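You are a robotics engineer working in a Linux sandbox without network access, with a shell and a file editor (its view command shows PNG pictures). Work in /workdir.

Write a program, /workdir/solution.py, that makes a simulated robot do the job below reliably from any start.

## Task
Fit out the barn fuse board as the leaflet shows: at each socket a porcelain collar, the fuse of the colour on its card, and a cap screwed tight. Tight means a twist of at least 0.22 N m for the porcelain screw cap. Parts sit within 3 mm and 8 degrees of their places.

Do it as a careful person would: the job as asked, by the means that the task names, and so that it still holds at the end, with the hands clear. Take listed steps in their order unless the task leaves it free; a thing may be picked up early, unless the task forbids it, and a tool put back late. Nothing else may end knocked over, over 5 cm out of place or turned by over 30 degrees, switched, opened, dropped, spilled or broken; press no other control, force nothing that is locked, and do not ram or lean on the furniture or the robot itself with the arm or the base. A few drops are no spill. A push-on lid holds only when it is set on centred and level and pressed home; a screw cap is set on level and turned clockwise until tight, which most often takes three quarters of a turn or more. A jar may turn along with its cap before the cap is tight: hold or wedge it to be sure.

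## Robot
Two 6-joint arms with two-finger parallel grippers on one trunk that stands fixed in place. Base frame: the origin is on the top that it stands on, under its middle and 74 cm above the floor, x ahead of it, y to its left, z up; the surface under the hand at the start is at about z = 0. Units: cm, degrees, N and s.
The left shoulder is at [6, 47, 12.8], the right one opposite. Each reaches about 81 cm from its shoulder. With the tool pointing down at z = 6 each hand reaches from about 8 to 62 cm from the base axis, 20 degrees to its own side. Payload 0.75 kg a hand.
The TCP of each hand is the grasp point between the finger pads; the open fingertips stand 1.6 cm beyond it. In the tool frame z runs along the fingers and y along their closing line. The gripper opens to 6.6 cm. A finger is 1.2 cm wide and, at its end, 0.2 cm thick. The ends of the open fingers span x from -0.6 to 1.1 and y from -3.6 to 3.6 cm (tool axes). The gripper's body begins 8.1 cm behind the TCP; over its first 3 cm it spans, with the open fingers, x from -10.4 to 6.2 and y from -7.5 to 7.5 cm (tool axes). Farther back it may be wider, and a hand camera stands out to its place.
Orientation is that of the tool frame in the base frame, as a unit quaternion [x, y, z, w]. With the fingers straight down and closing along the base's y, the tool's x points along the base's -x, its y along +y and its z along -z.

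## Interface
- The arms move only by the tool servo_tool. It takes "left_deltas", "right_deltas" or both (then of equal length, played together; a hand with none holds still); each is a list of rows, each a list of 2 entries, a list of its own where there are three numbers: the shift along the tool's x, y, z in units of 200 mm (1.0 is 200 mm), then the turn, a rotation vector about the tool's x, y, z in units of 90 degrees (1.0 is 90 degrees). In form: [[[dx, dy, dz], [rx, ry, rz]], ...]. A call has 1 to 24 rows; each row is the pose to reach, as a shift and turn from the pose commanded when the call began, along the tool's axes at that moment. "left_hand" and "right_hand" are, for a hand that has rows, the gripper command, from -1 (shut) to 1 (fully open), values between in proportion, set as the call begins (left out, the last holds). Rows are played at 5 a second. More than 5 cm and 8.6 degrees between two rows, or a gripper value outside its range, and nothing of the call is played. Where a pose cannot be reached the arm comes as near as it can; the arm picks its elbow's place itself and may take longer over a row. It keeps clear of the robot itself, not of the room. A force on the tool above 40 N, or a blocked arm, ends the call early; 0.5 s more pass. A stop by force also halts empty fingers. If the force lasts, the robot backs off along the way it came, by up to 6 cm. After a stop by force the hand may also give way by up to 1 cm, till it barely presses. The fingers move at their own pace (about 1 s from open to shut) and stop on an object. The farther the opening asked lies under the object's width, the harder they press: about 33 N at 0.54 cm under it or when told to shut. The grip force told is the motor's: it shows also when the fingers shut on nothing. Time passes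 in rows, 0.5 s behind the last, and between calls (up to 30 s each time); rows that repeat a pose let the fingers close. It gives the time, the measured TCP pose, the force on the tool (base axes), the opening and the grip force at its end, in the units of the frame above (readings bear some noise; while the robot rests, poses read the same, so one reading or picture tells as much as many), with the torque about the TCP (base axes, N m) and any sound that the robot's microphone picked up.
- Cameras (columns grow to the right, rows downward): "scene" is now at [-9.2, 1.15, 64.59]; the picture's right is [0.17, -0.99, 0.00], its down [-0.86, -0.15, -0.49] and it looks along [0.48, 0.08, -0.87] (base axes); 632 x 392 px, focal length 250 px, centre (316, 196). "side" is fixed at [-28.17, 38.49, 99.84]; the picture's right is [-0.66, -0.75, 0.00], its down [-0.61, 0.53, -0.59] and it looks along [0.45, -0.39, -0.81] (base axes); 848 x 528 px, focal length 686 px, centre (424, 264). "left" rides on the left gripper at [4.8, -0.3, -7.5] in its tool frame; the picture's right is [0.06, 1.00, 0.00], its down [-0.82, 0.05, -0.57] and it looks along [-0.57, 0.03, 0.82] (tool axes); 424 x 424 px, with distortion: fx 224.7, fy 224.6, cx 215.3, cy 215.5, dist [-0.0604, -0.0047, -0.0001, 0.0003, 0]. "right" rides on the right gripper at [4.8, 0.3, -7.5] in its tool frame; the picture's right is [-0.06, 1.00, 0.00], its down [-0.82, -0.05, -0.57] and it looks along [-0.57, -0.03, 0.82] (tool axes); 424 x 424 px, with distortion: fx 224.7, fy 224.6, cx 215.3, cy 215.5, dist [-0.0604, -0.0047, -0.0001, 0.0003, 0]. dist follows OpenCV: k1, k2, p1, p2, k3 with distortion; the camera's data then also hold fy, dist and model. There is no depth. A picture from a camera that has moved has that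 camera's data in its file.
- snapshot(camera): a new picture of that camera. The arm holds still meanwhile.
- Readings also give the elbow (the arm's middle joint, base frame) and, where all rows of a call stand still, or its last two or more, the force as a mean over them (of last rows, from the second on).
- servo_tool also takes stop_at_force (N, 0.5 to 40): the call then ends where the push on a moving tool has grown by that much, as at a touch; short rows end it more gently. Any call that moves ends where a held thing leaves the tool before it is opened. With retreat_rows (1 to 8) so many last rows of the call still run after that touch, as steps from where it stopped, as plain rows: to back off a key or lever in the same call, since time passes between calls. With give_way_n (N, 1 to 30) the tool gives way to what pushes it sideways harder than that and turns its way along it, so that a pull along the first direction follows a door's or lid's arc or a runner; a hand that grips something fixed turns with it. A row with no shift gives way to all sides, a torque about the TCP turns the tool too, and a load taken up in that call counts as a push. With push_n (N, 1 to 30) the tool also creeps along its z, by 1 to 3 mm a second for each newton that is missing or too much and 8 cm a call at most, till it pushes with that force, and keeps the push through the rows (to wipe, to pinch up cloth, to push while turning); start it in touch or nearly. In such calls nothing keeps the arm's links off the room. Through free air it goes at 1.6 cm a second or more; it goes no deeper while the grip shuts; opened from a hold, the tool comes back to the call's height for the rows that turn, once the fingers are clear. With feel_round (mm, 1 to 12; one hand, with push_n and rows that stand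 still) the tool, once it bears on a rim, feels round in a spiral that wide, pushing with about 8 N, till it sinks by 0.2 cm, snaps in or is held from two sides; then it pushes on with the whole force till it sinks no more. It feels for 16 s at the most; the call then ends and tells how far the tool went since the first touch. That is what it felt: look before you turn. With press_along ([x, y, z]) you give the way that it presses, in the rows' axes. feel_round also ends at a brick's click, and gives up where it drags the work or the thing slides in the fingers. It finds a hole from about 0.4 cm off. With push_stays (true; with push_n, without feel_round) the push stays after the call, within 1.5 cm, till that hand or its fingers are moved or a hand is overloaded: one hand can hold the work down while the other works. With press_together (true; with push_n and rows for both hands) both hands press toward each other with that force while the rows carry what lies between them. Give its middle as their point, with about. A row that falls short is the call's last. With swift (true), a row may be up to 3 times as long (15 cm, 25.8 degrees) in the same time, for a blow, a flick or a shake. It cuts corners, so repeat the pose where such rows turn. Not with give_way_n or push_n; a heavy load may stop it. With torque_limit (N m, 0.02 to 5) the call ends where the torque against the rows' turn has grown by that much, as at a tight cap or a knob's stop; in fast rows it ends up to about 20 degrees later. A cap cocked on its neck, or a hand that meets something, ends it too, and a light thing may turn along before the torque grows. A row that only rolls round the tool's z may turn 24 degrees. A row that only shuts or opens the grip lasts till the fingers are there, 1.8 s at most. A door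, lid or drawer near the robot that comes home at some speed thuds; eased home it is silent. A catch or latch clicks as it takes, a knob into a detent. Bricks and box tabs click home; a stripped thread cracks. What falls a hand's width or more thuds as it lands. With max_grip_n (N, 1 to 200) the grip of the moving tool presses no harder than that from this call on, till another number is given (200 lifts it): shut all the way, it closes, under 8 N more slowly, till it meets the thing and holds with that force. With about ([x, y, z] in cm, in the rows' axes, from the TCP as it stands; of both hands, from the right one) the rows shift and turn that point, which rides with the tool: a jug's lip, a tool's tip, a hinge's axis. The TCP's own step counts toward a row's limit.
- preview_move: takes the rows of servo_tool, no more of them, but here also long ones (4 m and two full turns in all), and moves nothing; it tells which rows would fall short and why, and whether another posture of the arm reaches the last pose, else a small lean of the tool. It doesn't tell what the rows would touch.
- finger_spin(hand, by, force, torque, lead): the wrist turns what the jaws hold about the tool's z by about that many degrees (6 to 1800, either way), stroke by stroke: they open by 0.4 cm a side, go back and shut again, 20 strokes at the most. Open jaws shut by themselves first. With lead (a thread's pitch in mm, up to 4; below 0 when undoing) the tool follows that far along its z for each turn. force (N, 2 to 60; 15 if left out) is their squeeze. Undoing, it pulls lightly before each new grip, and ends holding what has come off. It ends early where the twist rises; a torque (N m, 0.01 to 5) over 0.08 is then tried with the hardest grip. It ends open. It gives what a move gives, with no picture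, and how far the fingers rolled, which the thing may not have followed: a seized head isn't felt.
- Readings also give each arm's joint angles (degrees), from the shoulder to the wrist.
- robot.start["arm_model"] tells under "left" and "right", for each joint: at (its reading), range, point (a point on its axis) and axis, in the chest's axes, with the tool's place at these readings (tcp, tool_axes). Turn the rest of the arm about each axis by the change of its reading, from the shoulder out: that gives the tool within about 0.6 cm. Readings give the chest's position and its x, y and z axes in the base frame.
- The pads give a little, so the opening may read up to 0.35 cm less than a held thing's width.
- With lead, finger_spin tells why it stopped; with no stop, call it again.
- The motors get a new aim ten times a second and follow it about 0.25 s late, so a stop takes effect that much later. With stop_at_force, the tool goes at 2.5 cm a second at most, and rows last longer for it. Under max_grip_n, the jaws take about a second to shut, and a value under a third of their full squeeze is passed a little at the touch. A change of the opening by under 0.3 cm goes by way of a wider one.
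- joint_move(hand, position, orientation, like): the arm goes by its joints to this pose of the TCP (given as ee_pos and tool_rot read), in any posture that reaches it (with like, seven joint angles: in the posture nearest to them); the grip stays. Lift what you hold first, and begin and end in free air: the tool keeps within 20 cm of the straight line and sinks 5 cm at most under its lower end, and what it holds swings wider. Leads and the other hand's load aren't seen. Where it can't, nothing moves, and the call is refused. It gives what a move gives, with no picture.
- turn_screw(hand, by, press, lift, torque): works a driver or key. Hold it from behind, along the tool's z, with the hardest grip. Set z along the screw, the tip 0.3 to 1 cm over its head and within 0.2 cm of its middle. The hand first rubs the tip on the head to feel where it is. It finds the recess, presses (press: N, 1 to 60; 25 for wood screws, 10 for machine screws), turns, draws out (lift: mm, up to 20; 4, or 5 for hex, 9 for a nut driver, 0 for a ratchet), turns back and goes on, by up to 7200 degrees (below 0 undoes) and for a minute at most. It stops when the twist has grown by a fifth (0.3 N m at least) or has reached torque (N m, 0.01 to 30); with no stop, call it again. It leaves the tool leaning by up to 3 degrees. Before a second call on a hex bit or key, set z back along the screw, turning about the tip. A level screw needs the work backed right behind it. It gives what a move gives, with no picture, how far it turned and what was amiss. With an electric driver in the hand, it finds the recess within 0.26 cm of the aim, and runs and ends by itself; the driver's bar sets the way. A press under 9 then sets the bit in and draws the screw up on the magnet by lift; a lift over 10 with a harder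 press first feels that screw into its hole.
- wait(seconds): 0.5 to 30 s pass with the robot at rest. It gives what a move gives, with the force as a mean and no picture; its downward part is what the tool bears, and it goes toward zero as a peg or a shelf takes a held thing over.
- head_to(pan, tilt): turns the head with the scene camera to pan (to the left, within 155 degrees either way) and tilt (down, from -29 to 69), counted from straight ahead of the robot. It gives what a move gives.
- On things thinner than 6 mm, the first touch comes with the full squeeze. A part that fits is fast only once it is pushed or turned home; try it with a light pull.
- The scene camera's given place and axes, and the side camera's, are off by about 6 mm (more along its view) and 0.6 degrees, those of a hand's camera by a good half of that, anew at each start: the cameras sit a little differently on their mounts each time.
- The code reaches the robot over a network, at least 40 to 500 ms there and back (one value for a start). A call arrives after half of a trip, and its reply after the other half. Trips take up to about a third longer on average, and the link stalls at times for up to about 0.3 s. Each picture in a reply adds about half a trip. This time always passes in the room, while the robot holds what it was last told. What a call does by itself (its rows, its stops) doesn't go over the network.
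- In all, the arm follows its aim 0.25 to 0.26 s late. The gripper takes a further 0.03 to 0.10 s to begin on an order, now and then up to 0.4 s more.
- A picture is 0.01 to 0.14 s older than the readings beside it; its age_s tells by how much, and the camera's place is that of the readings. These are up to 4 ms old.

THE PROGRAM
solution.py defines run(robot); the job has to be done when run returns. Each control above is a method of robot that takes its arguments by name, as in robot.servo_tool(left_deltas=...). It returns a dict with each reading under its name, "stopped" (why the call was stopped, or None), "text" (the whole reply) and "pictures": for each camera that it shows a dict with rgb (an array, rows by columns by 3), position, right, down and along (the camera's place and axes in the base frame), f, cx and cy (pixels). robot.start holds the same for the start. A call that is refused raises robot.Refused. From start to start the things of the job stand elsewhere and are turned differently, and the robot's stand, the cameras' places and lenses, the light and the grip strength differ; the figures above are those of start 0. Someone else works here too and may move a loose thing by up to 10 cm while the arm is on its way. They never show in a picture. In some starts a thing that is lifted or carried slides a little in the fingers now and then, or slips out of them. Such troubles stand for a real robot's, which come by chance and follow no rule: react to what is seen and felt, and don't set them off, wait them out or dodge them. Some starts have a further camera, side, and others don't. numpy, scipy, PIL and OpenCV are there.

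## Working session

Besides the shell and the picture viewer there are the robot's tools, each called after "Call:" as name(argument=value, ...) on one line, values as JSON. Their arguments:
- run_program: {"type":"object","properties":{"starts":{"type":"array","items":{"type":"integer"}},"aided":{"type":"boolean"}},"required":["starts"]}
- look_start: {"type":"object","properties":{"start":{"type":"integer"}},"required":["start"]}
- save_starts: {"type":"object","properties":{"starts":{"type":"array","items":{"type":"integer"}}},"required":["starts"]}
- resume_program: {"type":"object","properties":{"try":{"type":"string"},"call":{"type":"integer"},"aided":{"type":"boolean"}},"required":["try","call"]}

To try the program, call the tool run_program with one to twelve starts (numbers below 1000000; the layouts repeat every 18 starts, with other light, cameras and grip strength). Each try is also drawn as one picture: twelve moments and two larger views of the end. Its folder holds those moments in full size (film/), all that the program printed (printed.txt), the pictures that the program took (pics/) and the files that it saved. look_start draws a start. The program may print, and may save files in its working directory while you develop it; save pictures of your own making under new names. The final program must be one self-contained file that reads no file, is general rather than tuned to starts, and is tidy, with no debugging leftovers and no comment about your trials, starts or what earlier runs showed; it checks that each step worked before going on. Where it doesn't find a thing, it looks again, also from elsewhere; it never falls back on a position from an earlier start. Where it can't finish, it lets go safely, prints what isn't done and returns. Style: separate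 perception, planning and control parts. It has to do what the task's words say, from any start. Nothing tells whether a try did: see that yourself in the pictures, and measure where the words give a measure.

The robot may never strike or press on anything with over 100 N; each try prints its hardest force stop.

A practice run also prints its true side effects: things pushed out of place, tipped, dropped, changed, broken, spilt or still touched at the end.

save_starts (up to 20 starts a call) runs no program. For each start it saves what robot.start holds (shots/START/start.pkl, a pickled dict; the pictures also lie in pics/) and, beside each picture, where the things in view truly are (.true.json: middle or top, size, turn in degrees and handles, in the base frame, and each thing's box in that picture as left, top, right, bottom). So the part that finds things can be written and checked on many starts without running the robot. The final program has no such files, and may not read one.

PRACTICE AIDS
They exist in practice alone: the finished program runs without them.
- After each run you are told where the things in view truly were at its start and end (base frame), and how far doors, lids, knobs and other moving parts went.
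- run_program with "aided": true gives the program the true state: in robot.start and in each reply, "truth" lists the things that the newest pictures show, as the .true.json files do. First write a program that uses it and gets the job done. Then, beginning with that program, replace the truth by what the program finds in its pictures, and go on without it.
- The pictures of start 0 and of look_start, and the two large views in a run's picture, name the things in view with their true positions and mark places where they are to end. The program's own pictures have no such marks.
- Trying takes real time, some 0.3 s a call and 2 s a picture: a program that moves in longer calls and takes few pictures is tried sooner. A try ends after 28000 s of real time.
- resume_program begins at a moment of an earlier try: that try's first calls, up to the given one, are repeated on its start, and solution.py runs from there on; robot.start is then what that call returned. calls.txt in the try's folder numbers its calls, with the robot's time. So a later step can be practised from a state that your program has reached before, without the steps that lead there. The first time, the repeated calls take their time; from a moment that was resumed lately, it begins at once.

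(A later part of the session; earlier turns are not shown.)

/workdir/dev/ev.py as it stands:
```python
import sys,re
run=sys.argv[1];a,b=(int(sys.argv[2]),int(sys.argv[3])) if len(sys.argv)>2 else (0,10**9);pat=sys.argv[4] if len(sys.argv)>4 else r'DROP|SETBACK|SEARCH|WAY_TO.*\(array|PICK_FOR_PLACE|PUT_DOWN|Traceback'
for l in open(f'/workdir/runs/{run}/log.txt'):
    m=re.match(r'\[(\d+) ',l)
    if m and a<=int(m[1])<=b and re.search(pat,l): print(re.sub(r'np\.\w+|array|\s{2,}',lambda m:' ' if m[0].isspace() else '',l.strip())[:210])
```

```bash
cd /workdir/dev; grep -E "^\[(46[6-9]|47[0-9]) " ../runs/020_start49/log.txt | grep -v "fit fit_on" | cut -c1-420;  grep -E "^\[(38[2-9]|39[0-4]) " ../runs/020_start50/log.txt | grep -v "fit fit_on" | cut -c1-420; python ev.py 020_start55 60 85 'SEE_|PRESS|STEP'
```

```text
[471 1074s] TURN_CAP True -44.5 0.46
[472 1076s] REPLY servo_tool None ["left hand out of reach, approached as far as the arm can: row 1 (row 1: the arm can't take that pose from this posture; short by 0.0 cm and 3.0 degrees)", "left joints allow a turn about the tool's z of: [220.0, -130.0]"]
[472 1076s] grip 5.0 -> 5.03 0.0
[473 1078s]   move l 2.65 to [30.3  1.3 10.2] err [ 0.11 -0.21  0.91] dq [ 0.   -1.02 -3.34  0.01  4.38 -0.05] eq [ 0.01 -0.81 -0.33 -0.03 -0.19 -0.15]
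[474 1078s] SEE_FITTED True cap [-0.04 -0.07  4.14] [-0.3  0.4] ([30.0, 1.3, 5.9], 0)
[474 1078s] STEP fit cap 3
[474 1078s] PICK_FOR_SOCKET cap ('right', np.float64(0.0), 0)
[474 1078s] WAY_TO_SOCKET cap [ 28.  -25.2   1.8] 0.0 None
[474 1078s] STEP pick ('cap', array([ 28. , -25.2,   1.8]))
[474 1078s] PICK_FOR_SOCKET cap ('right', np.float64(0.0), 0)
[477 1087s]   move l 47.00 to [27.5 46.8 21.8] err [ 0.1  -0.21 -0.1 ] dq [ 61.98 -62.36  56.87  -0.3    5.32  44.51] eq [-0.46  0.22  0.04 -0.1  -0.23 -0.22]
[478 1091s]   move r 25.93 to [ 28.  -25.2   6.9] err [ 0.09 -0.09 -0.15] dq [ 46.01  28.06   4.3   -3.57 -32.1   -1.13] eq [-0.03  0.59 -0.37 -0.37  0.49  0.23]
[479 1091s] fit likely_parts sup 0.98 n 58 [ 0.   -0.05  0.05] [ 0.2 -0.1  0. ]
[479 1091s] fit likely_parts sup 0.12 n 7 [-0.16  0.03  0.08] [-0.1 -0.1  0. ]
[479 1091s] fit likely_parts sup 0.15 n 6 [-0.04  0.02  0.05] [ 0.  0. -0.]
[479 1091s] SEE_LOOSE cap [ 27.61 -25.65   1.8 ] [-0. -0.  1.] ([27.5, -25.7, 1.7], 0)
[386 802s] TURN_CAP True -41.5 0.48
[387 804s] REPLY servo_tool None ["right hand out of reach, approached as far as the arm can: row 1 (row 1: the arm can't take that pose from this posture; short by 0.0 cm and 3.0 degrees)", "right joints allow a turn about the tool's z of: [210.0, -130.0]"]
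[387 804s] grip 5.0 -> 4.99 0.1
[388 805s]   move r 2.65 to [35.1 -1.2 10.2] err [0.11 0.12 1.17] dq [ 0.   -0.58 -4.02 -0.    4.6  -0.03] eq [ 0.01 -0.93 -0.56 -0.13  0.23  0.04]
[389 805s] SEE_FITTED True cap [0.02 0.11 4.1 ] [-0.2 -0.3] ([35.0, -1.3, 5.9], 0)
[389 805s] STEP fit cap 2
[389 805s] PICK_FOR_SOCKET cap ('right', np.float64(0.0), 0)
[389 805s] WAY_TO_SOCKET cap [ 41.  -25.5   1.8] 0.0 None
[389 805s] PICK_FOR_SOCKET cap ('right', np.float64(0.0), 0)
[389 805s] WAY_TO_SOCKET cap [ 25.3 -27.7   1.8] 0.0 None
[389 805s] STEP pick ('cap', array([ 25.3, -27.7,   1.8]))
[389 805s] PICK_FOR_SOCKET cap ('right', np.float64(0.0), 0)
[391 812s]   move r 28.78 to [ 25.3 -27.7   6.9] err [-0.07  0.1   0.22] dq [-12.73 -47.87  80.54   0.54 -31.72  48.82] eq [ 0.12 -0.27 -0.2   0.2   0.39 -0.25]
[392 812s] fit likely_parts sup 1.00 n 63 [ 0.02 -0.09  0.02] [-0.1  0.  -0. ]
[392 812s] fit likely_parts sup 0.12 n 7 [ 0.05  0.15 -0.01] [ 0.  0. -0.]
[392 812s] fit likely_parts sup 0.13 n 9 [-0.14 -0.03 -0.01] [0. 0. 0.]
[392 812s] SEE_LOOSE cap [ 25.12 -28.01   1.77] [0. 0. 1.] ([25.1, -28.1, 1.7], 0)
[393 814s]   move r 1.44 to [ 25.1 -28.    5.7] err [-0.02  0.07 -0.06] dq [-0.34  1.12  1.96 -0.17 -2.92  0.01] eq [ 0.15  0.19 -0.08 -0.05 -0.02  0.06]
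[394 816s]   move r 1.90 to [ 25.1 -28.    3.8] err [0.07 0.02 0.01] dq [-0.15  2.46  1.78  0.05 -4.33 -0.06] eq [-0.06  0.11 -0.16 -0.03  0.1   0.16]
[62 147s] PRESS_IN True 4.53 [-0. 0.06 4.54] [0.8, -1.8, 3.4]
[64 154s] PRESS_IN False 4.17 [0.02 0.01 4.46] [2.6, -4.2, -0.2]
[66 156s] SEE_HELD True collar [0.86 0.03 1.87] [-37.9 -1.3] world [ 40.84 -10.87 6.71] [ 6.2 -6.7] ([40.0, -11.2, 6.7], 9)
[71 161s] SEE_HELD True collar [0.85 0.01 1.9 ] [-37.8 -1. ] world [ 40.88 -10.92 6.43] [0.7 0.3] ([40.0, -11.3, 6.4], 1)
[76 168s] PRESS_IN True 4.53 [-0.02 0.04 4.44] [-0.2, 0.5, 1.7]
[77 169s] PRESS_IN True 4.17 [ 0.02 -0.02 4.07] [-0.2, -0.9, 7.4]
[81 174s] SEE_FITTED True collar [ 0. -0.03 4.15] [ 0.1 -0.1] ([40.0, -11.2, 4.8], 0)
[81 174s] STEP fit collar 2
[81 174s] STEP pick ('collar', ([35.1, 23.3, 0.6]))
[83 179s] SEE_LOOSE collar [35.46 22.85 0.56] [ 0.01 -0. 1. ] ([34.8, 22.5, 0.6], 0)
```

```bash
cd /workdir/dev; cat t_stray3.py | head -50; (OMP_NUM_THREADS=1 OPENBLAS_NUM_THREADS=1 nohup python t_stray3.py > /tmp/stray3.txt 2>&1 &); sleep 15
```

```text
from t_stray import *
import re
KIND=lambda n:'cap' if 'screw cap' in n else 'fuse' if 'cartridge' in n else 'collar' if 'collar' in n else None
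def parts_of(r,B):
    B.loose=[];B.fitted=[{} for _ in range(4)];out=[]
    for t in r['truth']:
        k=KIND(t['name'])
        if not k: continue
        c=np.array(t['centre'],float);col=t['name'].split()[0] if k=='fuse' else None
        p=P.Part(k,P.pose(c-P.UP*P.HEIGHT[k]/2),col);p.t=t
        d=[np.linalg.norm(B.socket(i)[:2,3]-c[:2]) for i in range(4)];i=int(np.argmin(d))
        if d[i]<1.4 and t['tilt']<8 and c[2]>4: p.place=B.socket(i,c[2]-P.HEIGHT[k]/2);B.fitted[i][k]=p
        else: B.loose.append(p)
def cands(v,B,part,reach):
    got=[];ff=P.fallen_parts
    def spy(*a):
        for f in ff(*a): got.append(f);yield f
    P.fallen_parts=spy
    try: seat=P.find_stray(v,B,part,reach,2.0)
    finally: P.fallen_parts=ff
    return [f for f in got if P.is_part(v,f,part.colour,0.6)]
def one(a):
    run,ph=a;D,B=bench_of(run);out=[]
    recs=[r for r in D['data'] if r['caller']=='close_views']
    if len(recs)>30: recs=[r for i,r in enumerate(recs) if i%3==0 or any(KIND(t['name']) and (t['tilt']>5 or KIND(t['name'])=='collar' and t['centre'][2]>1) and np.linalg.norm(r['tool'][:2,3]-t['centre'][:2])<12 for t in r['truth'])]
    for r in recs[ph::2]:
        r=recam(D,r);parts_of(r,B);v=view(r);d=r['tool'][:3,:3]@P.rot_y(-17*P.DEG)@P.UP;c=v.eye-d*v.eye[2]/d[2]
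        if not B.covers(c[None,:2],5)[0]: continue
        allp=list(B.loose)
        for k,col in (('collar',None),('cap',None),('fuse',['green','blue','red','yellow'][r['n']%4])):
            for f in cands(view(r),B,P.Part(k,P.pose(c),col),16): out.append((run,r['n'],'FALSE',k,round(f.support,2),round(f.share,2),f.count,P.Part(k,f.place).middle.round(1),f.place[:3,2].round(2),None))
        for p in allp:
            odd=p.t['tilt']>5 or p.place[2,3]>.5
            if np.abs(p.middle-c)[:2].max()<12 and (odd or p.kind=='collar' or r['n']%3==0):
                W=P.part_balls(p)[:,:3]
                if v.shows(W).mean()<.9: continue
                B.loose=[x for x in allp if x is not p]
                F=sorted(cands(view(r),B,P.Part(p.kind,P.pose(p.middle*(1,1,0)),p.colour),4),key=lambda f:-f.share)
                f=F[0] if F else None
                m=f and P.Part(p.kind,f.place)
                tilt=f and np.degrees(np.arccos(m.axis[2]))
                ok=f and np.linalg.norm(m.middle-p.middle)<1.6 and (abs(tilt-p.t['tilt'])<12 or p.kind=='collar' and abs(180-tilt-p.t['tilt'])<12)
                out.append((run,r['n'],'true' if ok else 'WRONG' if f else 'MISS',p.kind,f and round(f.support,2),f and round(f.share,2),f and f.count,m and m.middle.round(1),m and m.axis.round(2),(p.t['centre'],p.t['tilt'])))
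    return out
if __name__=='__main__':
    cv2.setNumThreads(1)
    with Pool(2) as p: R=sum(p.map(one,[(f'{a}_start{s}',ph) for a in ('018',) for s in (18,19,20,21) for ph in (0,1)],1),[])
    pickle.dump(R,open('/tmp/stray3.pkl','wb'))
    for k in P.KINDS:
        print(k,'true',sorted(float(r[5]) for r in R if r[3]==k and r[2]=='true'))
```

Call:
run_program(starts=[51,56,57,58,59,60,61,69], aided=true)

```text
start 51: the program ran to its end; ended at 1231 s after 555 calls; force stops 0; side effects: none; picture: runs/021_start51/film.png
truly, at the start (base frame, cm): porcelain collar middle [23.4, 20.0, 0.6], turned -63.0 degrees; green fuse cartridge middle [34.5, -9.0, 2.5], turned -141.0 degrees; porcelain collar middle [24.4, 32.9, 0.6], turned 148.0 degrees; blue fuse cartridge middle [5.5, -7.7, 2.5], turned 87.0 degrees; porcelain collar middle [39.5, 10.0, 0.6], turned 153.0 degrees; red fuse cartridge middle [4.6, 8.3, 2.5], turned 143.0 degrees; porcelain collar middle [40.5, 26.5, 0.6], turned 180.0 degrees; yellow fuse cartridge middle [22.8, 12.9, 2.5], turned -79.0 degrees; porcelain screw cap middle [15.1, -32.4, 1.7], turned 50.0 degrees; porcelain screw cap middle [28.6, -43.9, 1.7], turned 36.0 degrees; porcelain screw cap middle [15.6, -25.4, 1.7], turned -23.0 degrees; porcelain screw cap middle [21.4, -30.4, 1.7], turned 172.0 degrees; fuse board leaflet middle [55.9, -18.0, 13.3], turned -88.0 degrees; fuse block middle [11.5, 8.0, 1.1], turned -90.0 degrees
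truly, at the end (base frame, cm): porcelain collar middle [25.0, -8.8, 4.8], turned -29.0 degrees; green fuse cartridge middle [24.9, 6.1, 4.7], turned 173.0 degrees; porcelain collar middle [25.0, 6.1, 4.8], turned 151.0 degrees; blue fuse cartridge middle [25.0, -1.3, 4.7], turned 131.0 degrees; porcelain collar middle [25.1, -16.1, 4.8], turned 119.0 degrees; red fuse cartridge middle [25.0, -8.6, 4.7], turned 82.0 degrees; porcelain collar middle [25.1, -1.3, 4.8], turned 180.0 degrees; yellow fuse cartridge middle [25.0, -16.0, 4.7], turned -138.0 degrees; porcelain screw cap middle [25.0, -16.1, 5.9], turned -16.0 degrees; porcelain screw cap middle [25.0, -8.7, 5.9], turned 21.0 degrees; porcelain screw cap middle [25.0, 6.1, 5.9], turned -99.0 degrees; porcelain screw cap middle [25.0, -1.3, 5.9], turned 137.0 degrees; fuse board leaflet middle [55.9, -18.0, 13.3], turned -88.0 degrees
All four sockets are fitted out and their caps are tight.

start 56: the program ran to its end; ended at 1286 s after 602 calls; force stops 0; side effects: none; picture: runs/021_start56/film.png
truly, at the start (base frame, cm): porcelain collar middle [37.2, 28.3, 0.6], turned -66.0 degrees; green fuse cartridge middle [27.0, 31.5, 2.5], turned 170.0 degrees; porcelain collar middle [33.9, 43.2, 0.6], turned 72.0 degrees; blue fuse cartridge middle [10.5, 22.2, 2.5], turned -27.0 degrees; porcelain collar middle [47.2, 31.8, 0.6], turned -77.0 degrees; red fuse cartridge middle [16.4, -4.1, 2.5], turned 148.0 degrees; porcelain collar middle [42.2, 42.7, 0.6], turned 58.0 degrees; yellow fuse cartridge middle [23.7, 0.2, 2.5], turned -174.0 degrees; porcelain screw cap middle [8.4, -3.2, 1.7], turned 107.0 degrees; porcelain screw cap middle [27.6, -34.8, 1.7], turned -55.0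 degrees; porcelain screw cap middle [26.2, -15.6, 1.7], turned 60.0 degrees; porcelain screw cap middle [35.9, -28.2, 1.7], turned -177.0 degrees; fuse block middle [21.5, 18.0, 1.1], turned -90.0 degrees
truly, at the end (base frame, cm): porcelain collar middle [35.1, 1.3, 4.8], turned -66.0 degrees; green fuse cartridge middle [35.0, 16.1, 4.7], turned -146.0 degrees; porcelain collar middle [35.1, 8.7, 4.8], turned 68.0 degrees; blue fuse cartridge middle [35.0, 8.7, 4.7], turned 45.0 degrees; porcelain collar middle [35.1, -6.1, 4.8], turned -94.0 degrees; red fuse cartridge middle [35.1, 1.3, 4.7], turned -108.0 degrees; porcelain collar middle [35.1, 16.1, 4.8], turned 28.0 degrees; yellow fuse cartridge middle [35.0, -6.1, 4.7], turned 109.0 degrees; porcelain screw cap middle [35.0, 16.1, 5.9], turned 133.0 degrees; porcelain screw cap middle [35.0, -6.1, 5.9], turned -96.0 degrees; porcelain screw cap middle [35.0, 8.7, 5.9], turned 7.0 degrees; porcelain screw cap middle [35.0, 1.3, 5.9], turned 171.0 degrees; fuse block middle [21.5, 18.0, 1.1], turned -90.0 degrees
Setback: the red fuse has slipped from the fingers.
All four sockets are fitted out and their caps are tight.

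start 57: the program ran to its end; ended at 1336 s after 544 calls; force stops 0; side effects: none; picture: runs/021_start57/film.png
truly, at the start (base frame, cm): porcelain collar middle [31.5, 34.6, 0.6], turned 92.0 degrees; green fuse cartridge middle [23.0, 0.8, 2.5], turned 6.0 degrees; porcelain collar middle [25.5, 49.9, 0.6], turned 102.0 degrees; blue fuse cartridge middle [48.3, 13.4, 2.5], turned -148.0 degrees; porcelain collar middle [48.3, 21.9, 0.6], turned -19.0 degrees; red fuse cartridge middle [10.7, 5.2, 2.5], turned 119.0 degrees; porcelain collar middle [43.8, 31.5, 0.6], turned -35.0 degrees; yellow fuse cartridge middle [20.8, 40.2, 2.5], turned 163.0 degrees; porcelain screw cap middle [15.6, -9.3, 1.7], turned -117.0 degrees; porcelain screw cap middle [33.6, -24.0, 1.7], turned -59.0 degrees; porcelain screw cap middle [47.9, -17.9, 1.7], turned 89.0 degrees; porcelain screw cap middle [28.5, -32.6, 1.7], turned -43.0 degrees; fuse board leaflet middle [65.0, 3.2, 13.3], turned -97.0 degrees; fuse block middle [21.5, 18.0, 1.1], turned -90.0 degrees
truly, at the end (base frame, cm): porcelain collar middle [35.0, 8.6, 4.8], turned 61.0 degrees; green fuse cartridge middle [35.0, 16.1, 4.7], turned 79.0 degrees; porcelain collar middle [35.0, 16.1, 4.8], turned 58.0 degrees; blue fuse cartridge middle [35.0, 8.7, 4.7], turned -106.0 degrees; porcelain collar middle [35.0, -6.1, 4.8], turned -28.0 degrees; red fuse cartridge middle [35.0, 1.3, 4.7], turned -137.0 degrees; porcelain collar middle [35.0, 1.2, 4.8], turned -51.0 degrees; yellow fuse cartridge middle [35.0, -6.1, 4.7], turned 125.0 degrees; porcelain screw cap middle [35.0, 16.1, 5.9], turned -49.0 degrees; porcelain screw cap middle [35.0, 8.7, 5.9], turned -70.0 degrees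; porcelain screw cap middle [35.0, 1.3, 5.9], turned 46.0 degrees; porcelain screw cap middle [35.0, -6.1, 5.9], turned -83.0 degrees; fuse block middle [21.5, 18.0, 1.1], turned -90.0 degrees
Setback: the left arm was stopped: out of reach.
Setback: the left arm was stopped: out of reach.
All four sockets are fitted out and their caps are tight.

start 58: the program ran to its end; ended at 1134 s after 537 calls; force stops 0; side effects: none; picture: runs/021_start58/film.png
truly, at the start (base frame, cm): porcelain collar middle [18.8, 31.7, 0.6], turned 132.0 degrees; green fuse cartridge middle [2.2, -20.9, 2.5], turned -3.0 degrees; porcelain collar middle [25.4, 43.2, 0.6], turned 129.0 degrees; blue fuse cartridge middle [31.9, -0.4, 2.5], turned -76.0 degrees; porcelain collar middle [30.5, 23.5, 0.6], turned 98.0 degrees; red fuse cartridge middle [-1.7, 19.6, 2.5], turned 136.0 degrees; porcelain collar middle [28.3, 32.7, 0.6], turned -70.0 degrees; yellow fuse cartridge middle [41.0, 30.1, 2.5], turned 119.0 degrees; porcelain screw cap middle [12.4, -13.7, 1.7], turned -115.0 degrees; porcelain screw cap middle [7.7, -27.3, 1.7], turned 3.0 degrees; porcelain screw cap middle [20.1, -19.4, 1.7], turned 68.0 degrees; porcelain screw cap middle [31.0, -27.0, 1.7], turned 15.0 degrees; fuse board leaflet middle [48.4, 1.0, 13.3], turned -97.0 degrees; fuse block middle [11.5, 13.0, 1.1], turned -90.0 degrees
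truly, at the end (base frame, cm): porcelain collar middle [25.1, 3.6, 4.8], turned 135.0 degrees; green fuse cartridge middle [25.0, 11.1, 4.7], turned -78.0 degrees; porcelain collar middle [25.0, 11.1, 4.8], turned 97.0 degrees; blue fuse cartridge middle [25.0, 3.7, 4.7], turned -80.0 degrees; porcelain collar middle [25.0, -3.6, 4.8], turned 76.0 degrees; red fuse cartridge middle [25.0, -3.7, 4.7], turned -125.0 degrees; porcelain collar middle [25.0, -11.2, 4.8], turned -95.0 degrees; yellow fuse cartridge middle [25.0, -11.1, 4.7], turned 118.0 degrees; porcelain screw cap middle [25.0, 11.1, 5.9], turned -79.0 degrees; porcelain screw cap middle [25.0, -3.7, 5.9], turned -82.0 degrees; porcelain screw cap middle [25.0, -11.1, 5.9], turned -20.0 degrees; porcelain screw cap middle [25.0, 3.7, 5.9], turned -24.0 degrees; fuse block middle [11.5, 13.0, 1.1], turned -90.0 degrees
All four sockets are fitted out and their caps are tight.

start 59: the program ran to its end; ended at 1078 s after 526 calls; force stops 0; side effects: none; picture: runs/021_start59/film.png
truly, at the start (base frame, cm): porcelain collar middle [24.9, 22.4, 0.6], turned -173.0 degrees; green fuse cartridge middle [33.8, 18.3, 2.5], turned 60.0 degrees; porcelain collar middle [28.5, 30.2, 0.6], turned 92.0 degrees; blue fuse cartridge middle [29.8, 36.0, 2.5], turned 67.0 degrees; porcelain collar middle [46.6, 25.7, 0.6], turned -153.0 degrees; red fuse cartridge middle [20.0, 30.1, 2.5], turned -161.0 degrees; porcelain collar middle [37.3, 34.3, 0.6], turned 27.0 degrees; yellow fuse cartridge middle [6.5, 5.9, 2.5], turned 31.0 degrees; porcelain screw cap middle [9.4, -17.3, 1.7], turned -46.0 degrees; porcelain screw cap middle [26.9, -32.0, 1.7], turned -169.0 degrees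; porcelain screw cap middle [29.6, -25.5, 1.7], turned 93.0 degrees; porcelain screw cap middle [24.8, -41.7, 1.7], turned -59.0 degrees; fuse block middle [16.5, 13.0, 1.1], turned -90.0 degrees
truly, at the end (base frame, cm): porcelain collar middle [30.0, -3.8, 4.8], turned 179.0 degrees; green fuse cartridge middle [30.0, 11.1, 4.7], turned 118.0 degrees; porcelain collar middle [30.0, 11.0, 4.8], turned 125.0 degrees; blue fuse cartridge middle [30.0, 3.7, 4.7], turned 97.0 degrees; porcelain collar middle [30.0, -11.2, 4.8], turned -178.0 degrees; red fuse cartridge middle [30.0, -3.7, 4.7], turned -116.0 degrees; porcelain collar middle [30.0, 3.7, 4.8], turned -7.0 degrees; yellow fuse cartridge middle [30.0, -11.1, 4.7], turned -15.0 degrees; porcelain screw cap middle [30.0, 11.1, 5.9], turned 12.0 degrees; porcelain screw cap middle [30.0, 3.7, 5.9], turned 162.0 degrees; porcelain screw cap middle [30.0, -11.1, 5.9], turned 31.0 degrees; porcelain screw cap middle [30.0, -3.7, 5.9], turned -92.0 degrees; fuse block middle [16.5, 13.0, 1.1], turned -90.0 degrees
All four sockets are fitted out and their caps are tight.

start 60: the program ran to its end; ended at 1264 s after 594 calls; force stops 0; side effects: none; picture: runs/021_start60/film.png
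truly, at the start (base frame, cm): porcelain collar middle [39.6, 17.2, 0.6], turned 123.0 degrees; green fuse cartridge middle [54.7, 7.7, 2.5], turned -101.0 degrees; porcelain collar middle [36.4, 24.7, 0.6], turned 84.0 degrees; blue fuse cartridge middle [28.0, 28.0, 2.5], turned 35.0 degrees; porcelain collar middle [52.9, 18.3, 0.6], turned -135.0 degrees; red fuse cartridge middle [24.2, -6.6, 2.5], turned -25.0 degrees; porcelain collar middle [40.4, 32.4, 0.6], turned -155.0 degrees; yellow fuse cartridge middle [50.5, -10.9, 2.5], turned 53.0 degrees; porcelain screw cap middle [21.7, -34.4, 1.7], turned 91.0 degrees; porcelain screw cap middle [37.7, -33.9, 1.7], turned 177.0 degrees; porcelain screw cap middle [29.5, -23.8, 1.7], turned 65.0 degrees; porcelain screw cap middle [28.2, -32.1, 1.7], turned -159.0 degrees; fuse block middle [26.5, 8.0, 1.1], turned -90.0 degrees
truly, at the end (base frame, cm): porcelain collar middle [40.1, 6.0, 4.8], turned 136.0 degrees; green fuse cartridge middle [40.0, 6.1, 4.7], turned -57.0 degrees; porcelain collar middle [40.1, -1.3, 4.8], turned 67.0 degrees; blue fuse cartridge middle [40.0, -1.3, 4.7], turned 63.0 degrees; porcelain collar middle [40.0, -8.7, 4.8], turned -173.0 degrees; red fuse cartridge middle [40.0, -8.6, 4.7], turned -86.0 degrees; porcelain collar middle [40.1, -16.1, 4.8], turned 169.0 degrees; yellow fuse cartridge middle [39.9, -16.1, 4.7], turned 76.0 degrees; porcelain screw cap middle [40.0, -8.7, 5.9], turned 46.0 degrees; porcelain screw cap middle [40.0, -16.1, 5.9], turned 147.0 degrees; porcelain screw cap middle [40.0, 6.1, 5.9], turned 49.0 degrees; porcelain screw cap middle [40.0, -1.3, 5.9], turned 144.0 degrees; fuse block middle [26.5, 8.0, 1.1], turned -90.0 degrees
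Setback: the collar is not where it was.
All four sockets are fitted out and their caps are tight.

start 61: the program ran to its end; ended at 1248 s after 602 calls; force stops 0; side effects: none; picture: runs/021_start61/film.png
truly, at the start (base frame, cm): porcelain collar middle [30.8, 34.1, 0.6], turned -50.0 degrees; green fuse cartridge middle [43.4, -13.6, 2.5], turned 37.0 degrees; porcelain collar middle [39.1, 38.1, 0.6], turned -57.0 degrees; blue fuse cartridge middle [14.9, 18.2, 2.5], turned -48.0 degrees; porcelain collar middle [39.6, 28.5, 0.6], turned 124.0 degrees; red fuse cartridge middle [27.5, -22.5, 2.5], turned 101.0 degrees; porcelain collar middle [56.1, 37.4, 0.6], turned -109.0 degrees; yellow fuse cartridge middle [20.0, 11.8, 2.5], turned -114.0 degrees; porcelain screw cap middle [17.7, -6.4, 1.7], turned 172.0 degrees; porcelain screw cap middle [17.4, -17.5, 1.7], turned 116.0 degrees; porcelain screw cap middle [46.3, -19.8, 1.7], turned 128.0 degrees; porcelain screw cap middle [24.2, -34.3, 1.7], turned 105.0 degrees; fuse block middle [26.5, 18.0, 1.1], turned -90.0 degrees
truly, at the end (base frame, cm): porcelain collar middle [40.1, 16.1, 4.8], turned -88.0 degrees; green fuse cartridge middle [40.0, 16.2, 4.7], turned 82.0 degrees; porcelain collar middle [40.1, 8.6, 4.8], turned -113.0 degrees; blue fuse cartridge middle [40.0, 8.7, 4.7], turned 26.0 degrees; porcelain collar middle [40.0, 1.4, 4.8], turned 107.0 degrees; red fuse cartridge middle [40.0, 1.3, 4.7], turned 70.0 degrees; porcelain collar middle [40.0, -6.1, 4.8], turned -130.0 degrees; yellow fuse cartridge middle [40.0, -6.0, 4.7], turned 171.0 degrees; porcelain screw cap middle [40.0, 16.1, 5.9], turned -122.0 degrees; porcelain screw cap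 middle [40.0, 8.7, 5.9], turned 173.0 degrees; porcelain screw cap middle [40.0, 1.3, 5.9], turned 79.0 degrees; porcelain screw cap middle [40.0, -6.1, 5.9], turned 41.0 degrees; fuse block middle [26.5, 18.0, 1.1], turned -90.0 degrees
Setback: the cap is not where it was.
All four sockets are fitted out and their caps are tight.

start 69: the program ran to its end; ended at 1193 s after 520 calls; force stops 0; side effects: none; picture: runs/021_start69/film.png
truly, at the start (base frame, cm): porcelain collar middle [23.4, 20.0, 0.6], turned -63.0 degrees; green fuse cartridge middle [34.5, -9.1, 2.5], turned -141.0 degrees; porcelain collar middle [24.5, 32.8, 0.6], turned 148.0 degrees; blue fuse cartridge middle [5.5, -7.7, 2.5], turned 87.0 degrees; porcelain collar middle [39.5, 10.0, 0.6], turned 153.0 degrees; red fuse cartridge middle [4.6, 8.3, 2.5], turned 143.0 degrees; porcelain collar middle [40.5, 26.5, 0.6], turned 180.0 degrees; yellow fuse cartridge middle [22.8, 12.9, 2.5], turned -79.0 degrees; porcelain screw cap middle [15.1, -32.4, 1.7], turned 50.0 degrees; porcelain screw cap middle [28.6, -43.9, 1.7], turned 36.0 degrees; porcelain screw cap middle [15.6, -25.4, 1.7], turned -23.0 degrees; porcelain screw cap middle [21.4, -30.4, 1.7], turned 172.0 degrees; fuse board leaflet middle [55.9, -18.0, 13.3], turned -88.0 degrees; fuse block middle [11.5, 8.0, 1.1], turned -90.0 degrees
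truly, at the end (base frame, cm): porcelain collar middle [25.0, 6.0, 4.8], turned -35.0 degrees; green fuse cartridge middle [25.0, 6.1, 4.7], turned 172.0 degrees; porcelain collar middle [25.0, -1.4, 4.8], turned 173.0 degrees; blue fuse cartridge middle [25.0, -1.4, 4.7], turned 131.0 degrees; porcelain collar middle [25.1, -16.1, 4.8], turned 118.0 degrees; porcelain collar middle [25.0, -8.8, 4.8], turned -165.0 degrees; yellow fuse cartridge middle [25.0, -16.0, 4.7], turned -138.0 degrees; porcelain screw cap middle [25.0, -16.1, 5.9], turned -11.0 degrees; porcelain screw cap middle [25.0, -1.3, 5.9], turned 14.0 degrees; porcelain screw cap middle [25.0, 6.1, 5.9], turned -113.0 degrees; porcelain screw cap middle [25.0, -8.7, 5.9], turned 119.0 degrees; fuse board leaflet middle [55.9, -18.0, 13.3], turned -88.0 degrees
All four sockets are fitted out and their caps are tight.
```

```bash
cd /workdir/dev; python stats.py 021; grep -E "SEE_FITTED True red" ../runs/021_start69/log.txt | cut -c1-200; grep -B8 -A6 "out of reach" ../runs/021_start57/log.txt | cut -c1-380 | head -60; cat /tmp/stray3.txt | cut -c1-260 | head -60
```

```text
021_start51 col21:9TTy col12:13TTy col0:8TTy col0:12TTy fus12:6TTy fus0:8TTy fus0:12TTy fus0:7TTy cap12:7TTy cap1:8TTy cap0:9TTy cap1:10TTy tw [0.46, 0.46, 0.47, 0.49]
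    [392 844s] REPLY servo_tool None ["right hand out of reach, approached as far as the arm can: row 1 (row 1: the arm can't take that pose from this posture; short by 0.0 c
    [474 1037s] REPLY servo_tool None ["right hand out of reach, approached as far as the arm can: row 1 (row 1: the arm can't take that pose from this posture; short by 0.0 
    [551 1222s] REPLY servo_tool None ["right hand out of reach, approached as far as the arm can: row 1 (row 1: the arm can't take that pose from this posture; short by 0.0 
021_start56 col12:8TTy col0:10TTy col0:6TTy col1:8TTy fus0:8TTy fus0:7TTy fus0:8TTy fus0:6TTy cap0:7TTy cap22:7TTy cap0:12TTy cap0:8TTy tw [0.46, 0.49, 0.47, 0.44]
    [171 319s] SETBACK ('the red fuse has slipped from the fingers',) ['g', 'pick', 'g', 'see_held']
    [172 320s] REPLY servo_tool stopped in row 1 (left hand): the held thing left the tool; the commanded pose is now the measured one ["left joints allow a turn about the to
021_start57 col12:10TTy col1:10TTy col1:6TTy col1:7TTy fus12:12TTy fus0:7TTy fus0:6TTy fus0:6TTy cap0:7TTy cap22:10TTy cap12:9TTy cap0:7TTy tw [0.44, 0.52, 0.43, 0.47]
    [140 323s] REPLY servo_tool None ["left hand out of reach, approached as far as the arm can: row 1 (row 1: the arm would meet the robot's body; short by 0.3 cm and 1.0 de
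    [140 323s] SETBACK ('the left arm was stopped: out of reach',) ['settle', 'glide', 'follow', 'follow']
    [153 358s] REPLY servo_tool None ["left hand out of reach, approached as far as the arm can: row 4 (row 4: the arm would meet the robot's body; short by 0.4 cm and 0.0 de
    [153 358s] SETBACK ('the left arm was stopped: out of reach',) ['settle', 'glide', 'follow', 'follow']
    [390 938s] REPLY servo_tool None ["left hand out of reach, approached as far as the arm can: row 1 (row 1: the arm can't take that pose from this posture; short by 0.0 cm
021_start58 col12:11TTy col0:10TTy col0:8TTy col0:8TTy fus22:11TTy fus0:8TTy fus22:11TTy fus0:7TTy cap13:8TTy cap0:12TTy cap0:10TTy cap1:6TTy tw [0.43, 0.43, 0.44, 0.46]
021_start59 col22:10TTy col0:11TTy col1:10TTy col0:7TTy fus0:7TTy fus0:10TTy fus0:7TTy fus0:6TTy cap22:7TTy cap12:9TTy cap0:6TTy cap1:7TTy tw [0.44, 0.44, 0.45, 0.42]
    [300 567s] REPLY servo_tool None ["left hand out of reach, approached as far as the arm can: row 1 (row 1: the arm can't take that pose from this posture; short by 0.0 cm
021_start60 col0:8TTy col22:13TTy col12:9TTy col0:9TTy fus0:7TTy fus0:6TTy fus12:11TTy fus12:8TTy cap21:10TTy cap12:7TTy cap0:7TTy cap0:7TTy tw [0.43, 0.47, 0.42, 0.46]
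    [66 176s] SETBACK ('the collar is not where it was',) ['g', 'pick', 'g', 'see_loose']
021_start61 col22:8TTy col0:9TTy col0:22FTTy col0:8TTy fus36:10TTy fus0:11TTy fus12:7TTy fus12:12TTy cap12:10TTy cap22:6TTy cap12:19FTTy cap0:13TTy tw [0.43, 0.43, 0.46, 0.44]
    [253 463s] SETBACK ('the cap is not where it was',) ['g', 'pick', 'g', 'see_loose']
021_start69 col22:7TTy col12:10TTy col0:8TTy col0:9TTy fus11:9TTy fus0:6TTy fus0:10TTy fus0:6TTy cap12:7TTy cap0:11TTy cap0:7TTy cap0:8TTy tw [0.46, 0.43, 0.45, 0.46]
[180 372s] SEE_FITTED True red fuse [0.02 0.13 2.25] [ 0.6 -0.5] ([25.0, -8.6, 4.7], 0)
[135 317s]   move l 16.51 to [20.3 39.9  8.5] err [0.03 0.03 0.01] dq [-11.27  -4.71  30.33 -12.97 -24.43  97.66] eq [ 0.21 -0.19  0.1  -0.09 -0.13  0.39]
[136 317s] fit likely_parts sup 0.80 n 63 [0.1  0.09 0.05] [-0.2 -0.   0. ]
[136 317s] fit likely_parts sup 0.13 n 11 [-0.08  0.12 -0.01] [0. 0. 0.]
[136 317s] SEE_LOOSE yellow fuse [20.58 40.17  2.55] [-0.  0.  1.] ([20.8, 40.2, 2.5], 0)
[137 320s]   move l 1.31 to [20.6 40.2  7.4] err [0.   0.03 0.04] dq [ 1.51  2.74  0.94 -0.47 -3.16  2.29] eq [-0.29 -0.13 -0.07  0.37  0.07 -0.68]
[138 322s]   move l 1.94 to [20.6 40.2  5.5] err [0.05 0.08 0.03] dq [ 0.29  3.07  2.51 -1.14 -5.3   2.2 ] eq [ 0.3   0.09 -0.13  0.05  0.17  0.07]
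[139 322s] fit likely_parts sup 0.90 n 73 [-0.    0.06  0.07] [-0.  0.  0.]
[139 322s] SEE_LOOSE yellow fuse [20.57 40.21  2.57] [0. 0. 1.] ([20.8, 40.2, 2.5], 0)
[140 323s] REPLY servo_tool None ["left hand out of reach, approached as far as the arm can: row 1 (row 1: the arm would meet the robot's body; short by 0.3 cm and 1.0 degrees)", "left joints allow a turn about the tool's z of: [10.0, 0.0]"]
[140 323s] SETBACK ('the left arm was stopped: out of reach',) ['settle', 'glide', 'follow', 'follow']
[140 323s] PRINT Setback: the left arm was stopped: out of reach.
[140 323s] STEP recover
[141 325s] grip 5.53 -> 5.48 0.1
[142 328s]   move l 7.62 to [20.6 40.2 13. ] err [ 0.01 -0.09 -0.14] dq [  0.    -8.78 -10.91   2.09  19.13  -5.13] eq [ 0.12  0.22  0.22 -0.37 -0.31  0.59]
[142 328s] STEP search ('yellow fuse', array([20.6, 40.2,  2.6]))
[145 336s]   move l 1.82 to [20.9 40.5 14.6] err [-0.04 -0.06 -0.08] dq [  -9.29    4.88   -6.96    9.17    7.54 -127.37] eq [ 0.38  0.15  0.11 -0.5  -0.05  0.78]
[146 336s] fit likely_parts sup 0.84 n 56 [ 0.21  0.03 -0.02] [-0.   0.1 -0. ]
--
[149 344s] WAY_TO_SOCKET yellow fuse [20.8 40.2  2.5] 2.0 None
[149 344s] STEP pick ('yellow fuse', array([20.8, 40.2,  2.5]))
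[149 344s] PICK_FOR_SOCKET yellow fuse ('left', np.float64(2.0), 12)
[150 354s]   move l 16.20 to [20.8 40.2  8.5] err [-0.02 -0.12  0.04] dq [-40.14  -5.24  30.42  13.53 -25.58 -96.1 ] eq [-0.38  0.06 -0.11 -0.    0.08 -0.09]
[151 354s] fit likely_parts sup 0.89 n 70 [-0.04 -0.03  0.04] [ 0.1  0.2 -0. ]
[151 354s] fit likely_parts sup 0.19 n 16 [-0.05  0.03 -0.  ] [-0.  0.  0.]
[151 354s] SEE_LOOSE yellow fuse [20.74 40.39  2.54] [ 0. -0.  1.] ([20.8, 40.2, 2.5], 0)
[152 356s]   move l 1.18 to [20.7 40.4  7.4] err [-0.   -0.04 -0.04] dq [ 0.34  1.49  1.65  0.41 -2.94 -0.72] eq [ 0.28 -0.01  0.05 -0.32 -0.23  0.57]
[153 358s] REPLY servo_tool None ["left hand out of reach, approached as far as the arm can: row 4 (row 4: the arm would meet the robot's body; short by 0.4 cm and 0.0 degrees)", "left joints allow a turn about the tool's z of: [130.0, -30.0]"]
[153 358s] SETBACK ('the left arm was stopped: out of reach',) ['settle', 'glide', 'follow', 'follow']
[153 358s] PRINT Setback: the left arm was stopped: out of reach.
[153 358s] STEP recover
[154 359s] grip 5.51 -> 5.43 0.1
[155 362s]   move l 7.13 to [20.8 40.4 13. ] err [ 0.07 -0.09 -0.04] dq [ -0.    -7.87 -10.44  -1.89  17.83   4.58] eq [-0.12  0.51 -0.2   0.   -0.02 -0.26]
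[155 362s] STEP search ('yellow fuse', array([20.7, 40.4,  2.5]))
[157 368s]   move l 1.65 to [21.1 40.2 14.6] err [-0.1  -0.02  0.04] dq [  9.88   6.3   -7.42  -8.22   7.98 120.24] eq [-0.22 -0.16  0.03 -0.02  0.19 -0.31]
[158 368s] fit likely_parts sup 0.84 n 56 [-0.08 -0.2  -0.02] [0.1 0.2 0. ]
--
[378 906s] SEE_FITTED True cap [0.02 0.13 4.16] [0.1 0.2] ([35.0, 8.7, 6.1], 0)
[379 909s]   move l 0.19 to [35.2  9.   7.6] err [ 0.01 -0.08 -0.14] dq [ 0.03  0.02 -0.3  -0.02  0.04 -0.45] eq [-0.05  0.36 -0.31  0.01  0.17 -0.11]
[380 911s] grip 0 -> 3.43 32.9
[381 917s] ROLL True -118 [35.25  8.94  7.39] [-1.9, 2.0, 0.4] 0.03
[382 923s] ROLL True -70 [35.27  8.9   7.35] [-1.0, 3.5, 0.0] 0.05
[383 927s] REPLY servo_tool stopped in row 16 (left hand): the torque grew by the amount asked; the commanded pose is now the measured one ["left joints allow a turn about the tool's z of: [210.0, -130.0]", 'stopped in row 16 (left hand): the torque grew by the amount asked; the commanded pose is now the measured one']
[383 927s] ROLL False -41 [35.27  8.89  7.33] [-2.8, 4.3, -0.2] -0.12
[389 936s] TURN_CAP True -38.7 0.52
[390 938s] REPLY servo_tool None ["left hand out of reach, approached as far as the arm can: row 1 (row 1: the arm can't take that pose from this posture; short by 0.0 cm and 3.0 degrees)", "left joints allow a turn about the tool's z of: [210.0, -130.0]"]
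[390 938s] grip 5.0 -> 5.03 0.1
[391 939s]   move l 2.65 to [35.2  8.9 10. ] err [ 0.05 -0.15  0.83] dq [-0.   -1.44 -2.86  0.01  4.3  -0.01] eq [ 0.   -0.97 -0.03 -0.16 -0.29  0.09]
[392 939s] fit fit_on_socket sup 1.00 n 62 [-0.01  0.02 -0.08] [ 0.1  0.  -0. ]
[392 939s] fit fit_on_socket sup 1.00 n 62 [-0.02  0.02 -0.33] [ 0. -0. -0.]
[392 939s] fit fit_on_socket sup 1.00 n 62 [-0.03  0.02 -0.58] [-0.  -0.1  0. ]
[392 939s] fit fit_on_socket sup 0.51 n 32 [-0.07  0.05 -0.26] [-0.6  1.  -0. ]
collar true [0.6, 0.68, 0.69, 0.73, 0.73, 0.74, 0.77, 0.79, 0.81, 0.87, 0.93, 1.0, 1.0]
collar false [0.53, 0.42, 0.4, 0.34, 0.33, 0.33]
fuse true [0.81, 0.86, 0.89, 0.9, 0.91, 0.91, 0.92, 0.92, 0.92, 0.94, 0.94, 0.95, 0.95, 0.96, 0.98, 0.98, 0.98]
fuse false [0.27]
cap true [0.81, 0.91, 0.93, 0.93, 0.95, 0.97, 0.98, 1.0]
cap false [0.54, 0.53, 0.51, 0.49, 0.49, 0.49, 0.49, 0.47, 0.47, 0.47, 0.46, 0.45, 0.44, 0.44, 0.42, 0.41, 0.38, 0.38, 0.37, 0.37, 0.37, 0.37, 0.37, 0.37, 0.36]
018_start18 340 MISS collar None None None None None ([25.1, 16.1, 4.8], 180)
018_start18 131 true collar 0.77 0.68 61 [33.2 16.3  0.7] [-0.  0.  1.] ([33.3, 16.0, 0.6], 180)
018_start18 556 MISS collar None None None None None ([25.1, 16.1, 4.8], 180)
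018_start18 690 MISS collar None None None None None ([25.1, 16.1, 4.8], 180)
018_start20 59 true collar 0.8 0.69 61 [37.4 -3.1  4.8] [0. 0. 1.] ([37.5, -2.5, 4.8], 0)
018_start21 107 true collar 0.76 0.6 50 [37.8 12.7  4.8] [-0. -0.  1.] ([37.7, 12.6, 4.8], 0)
```

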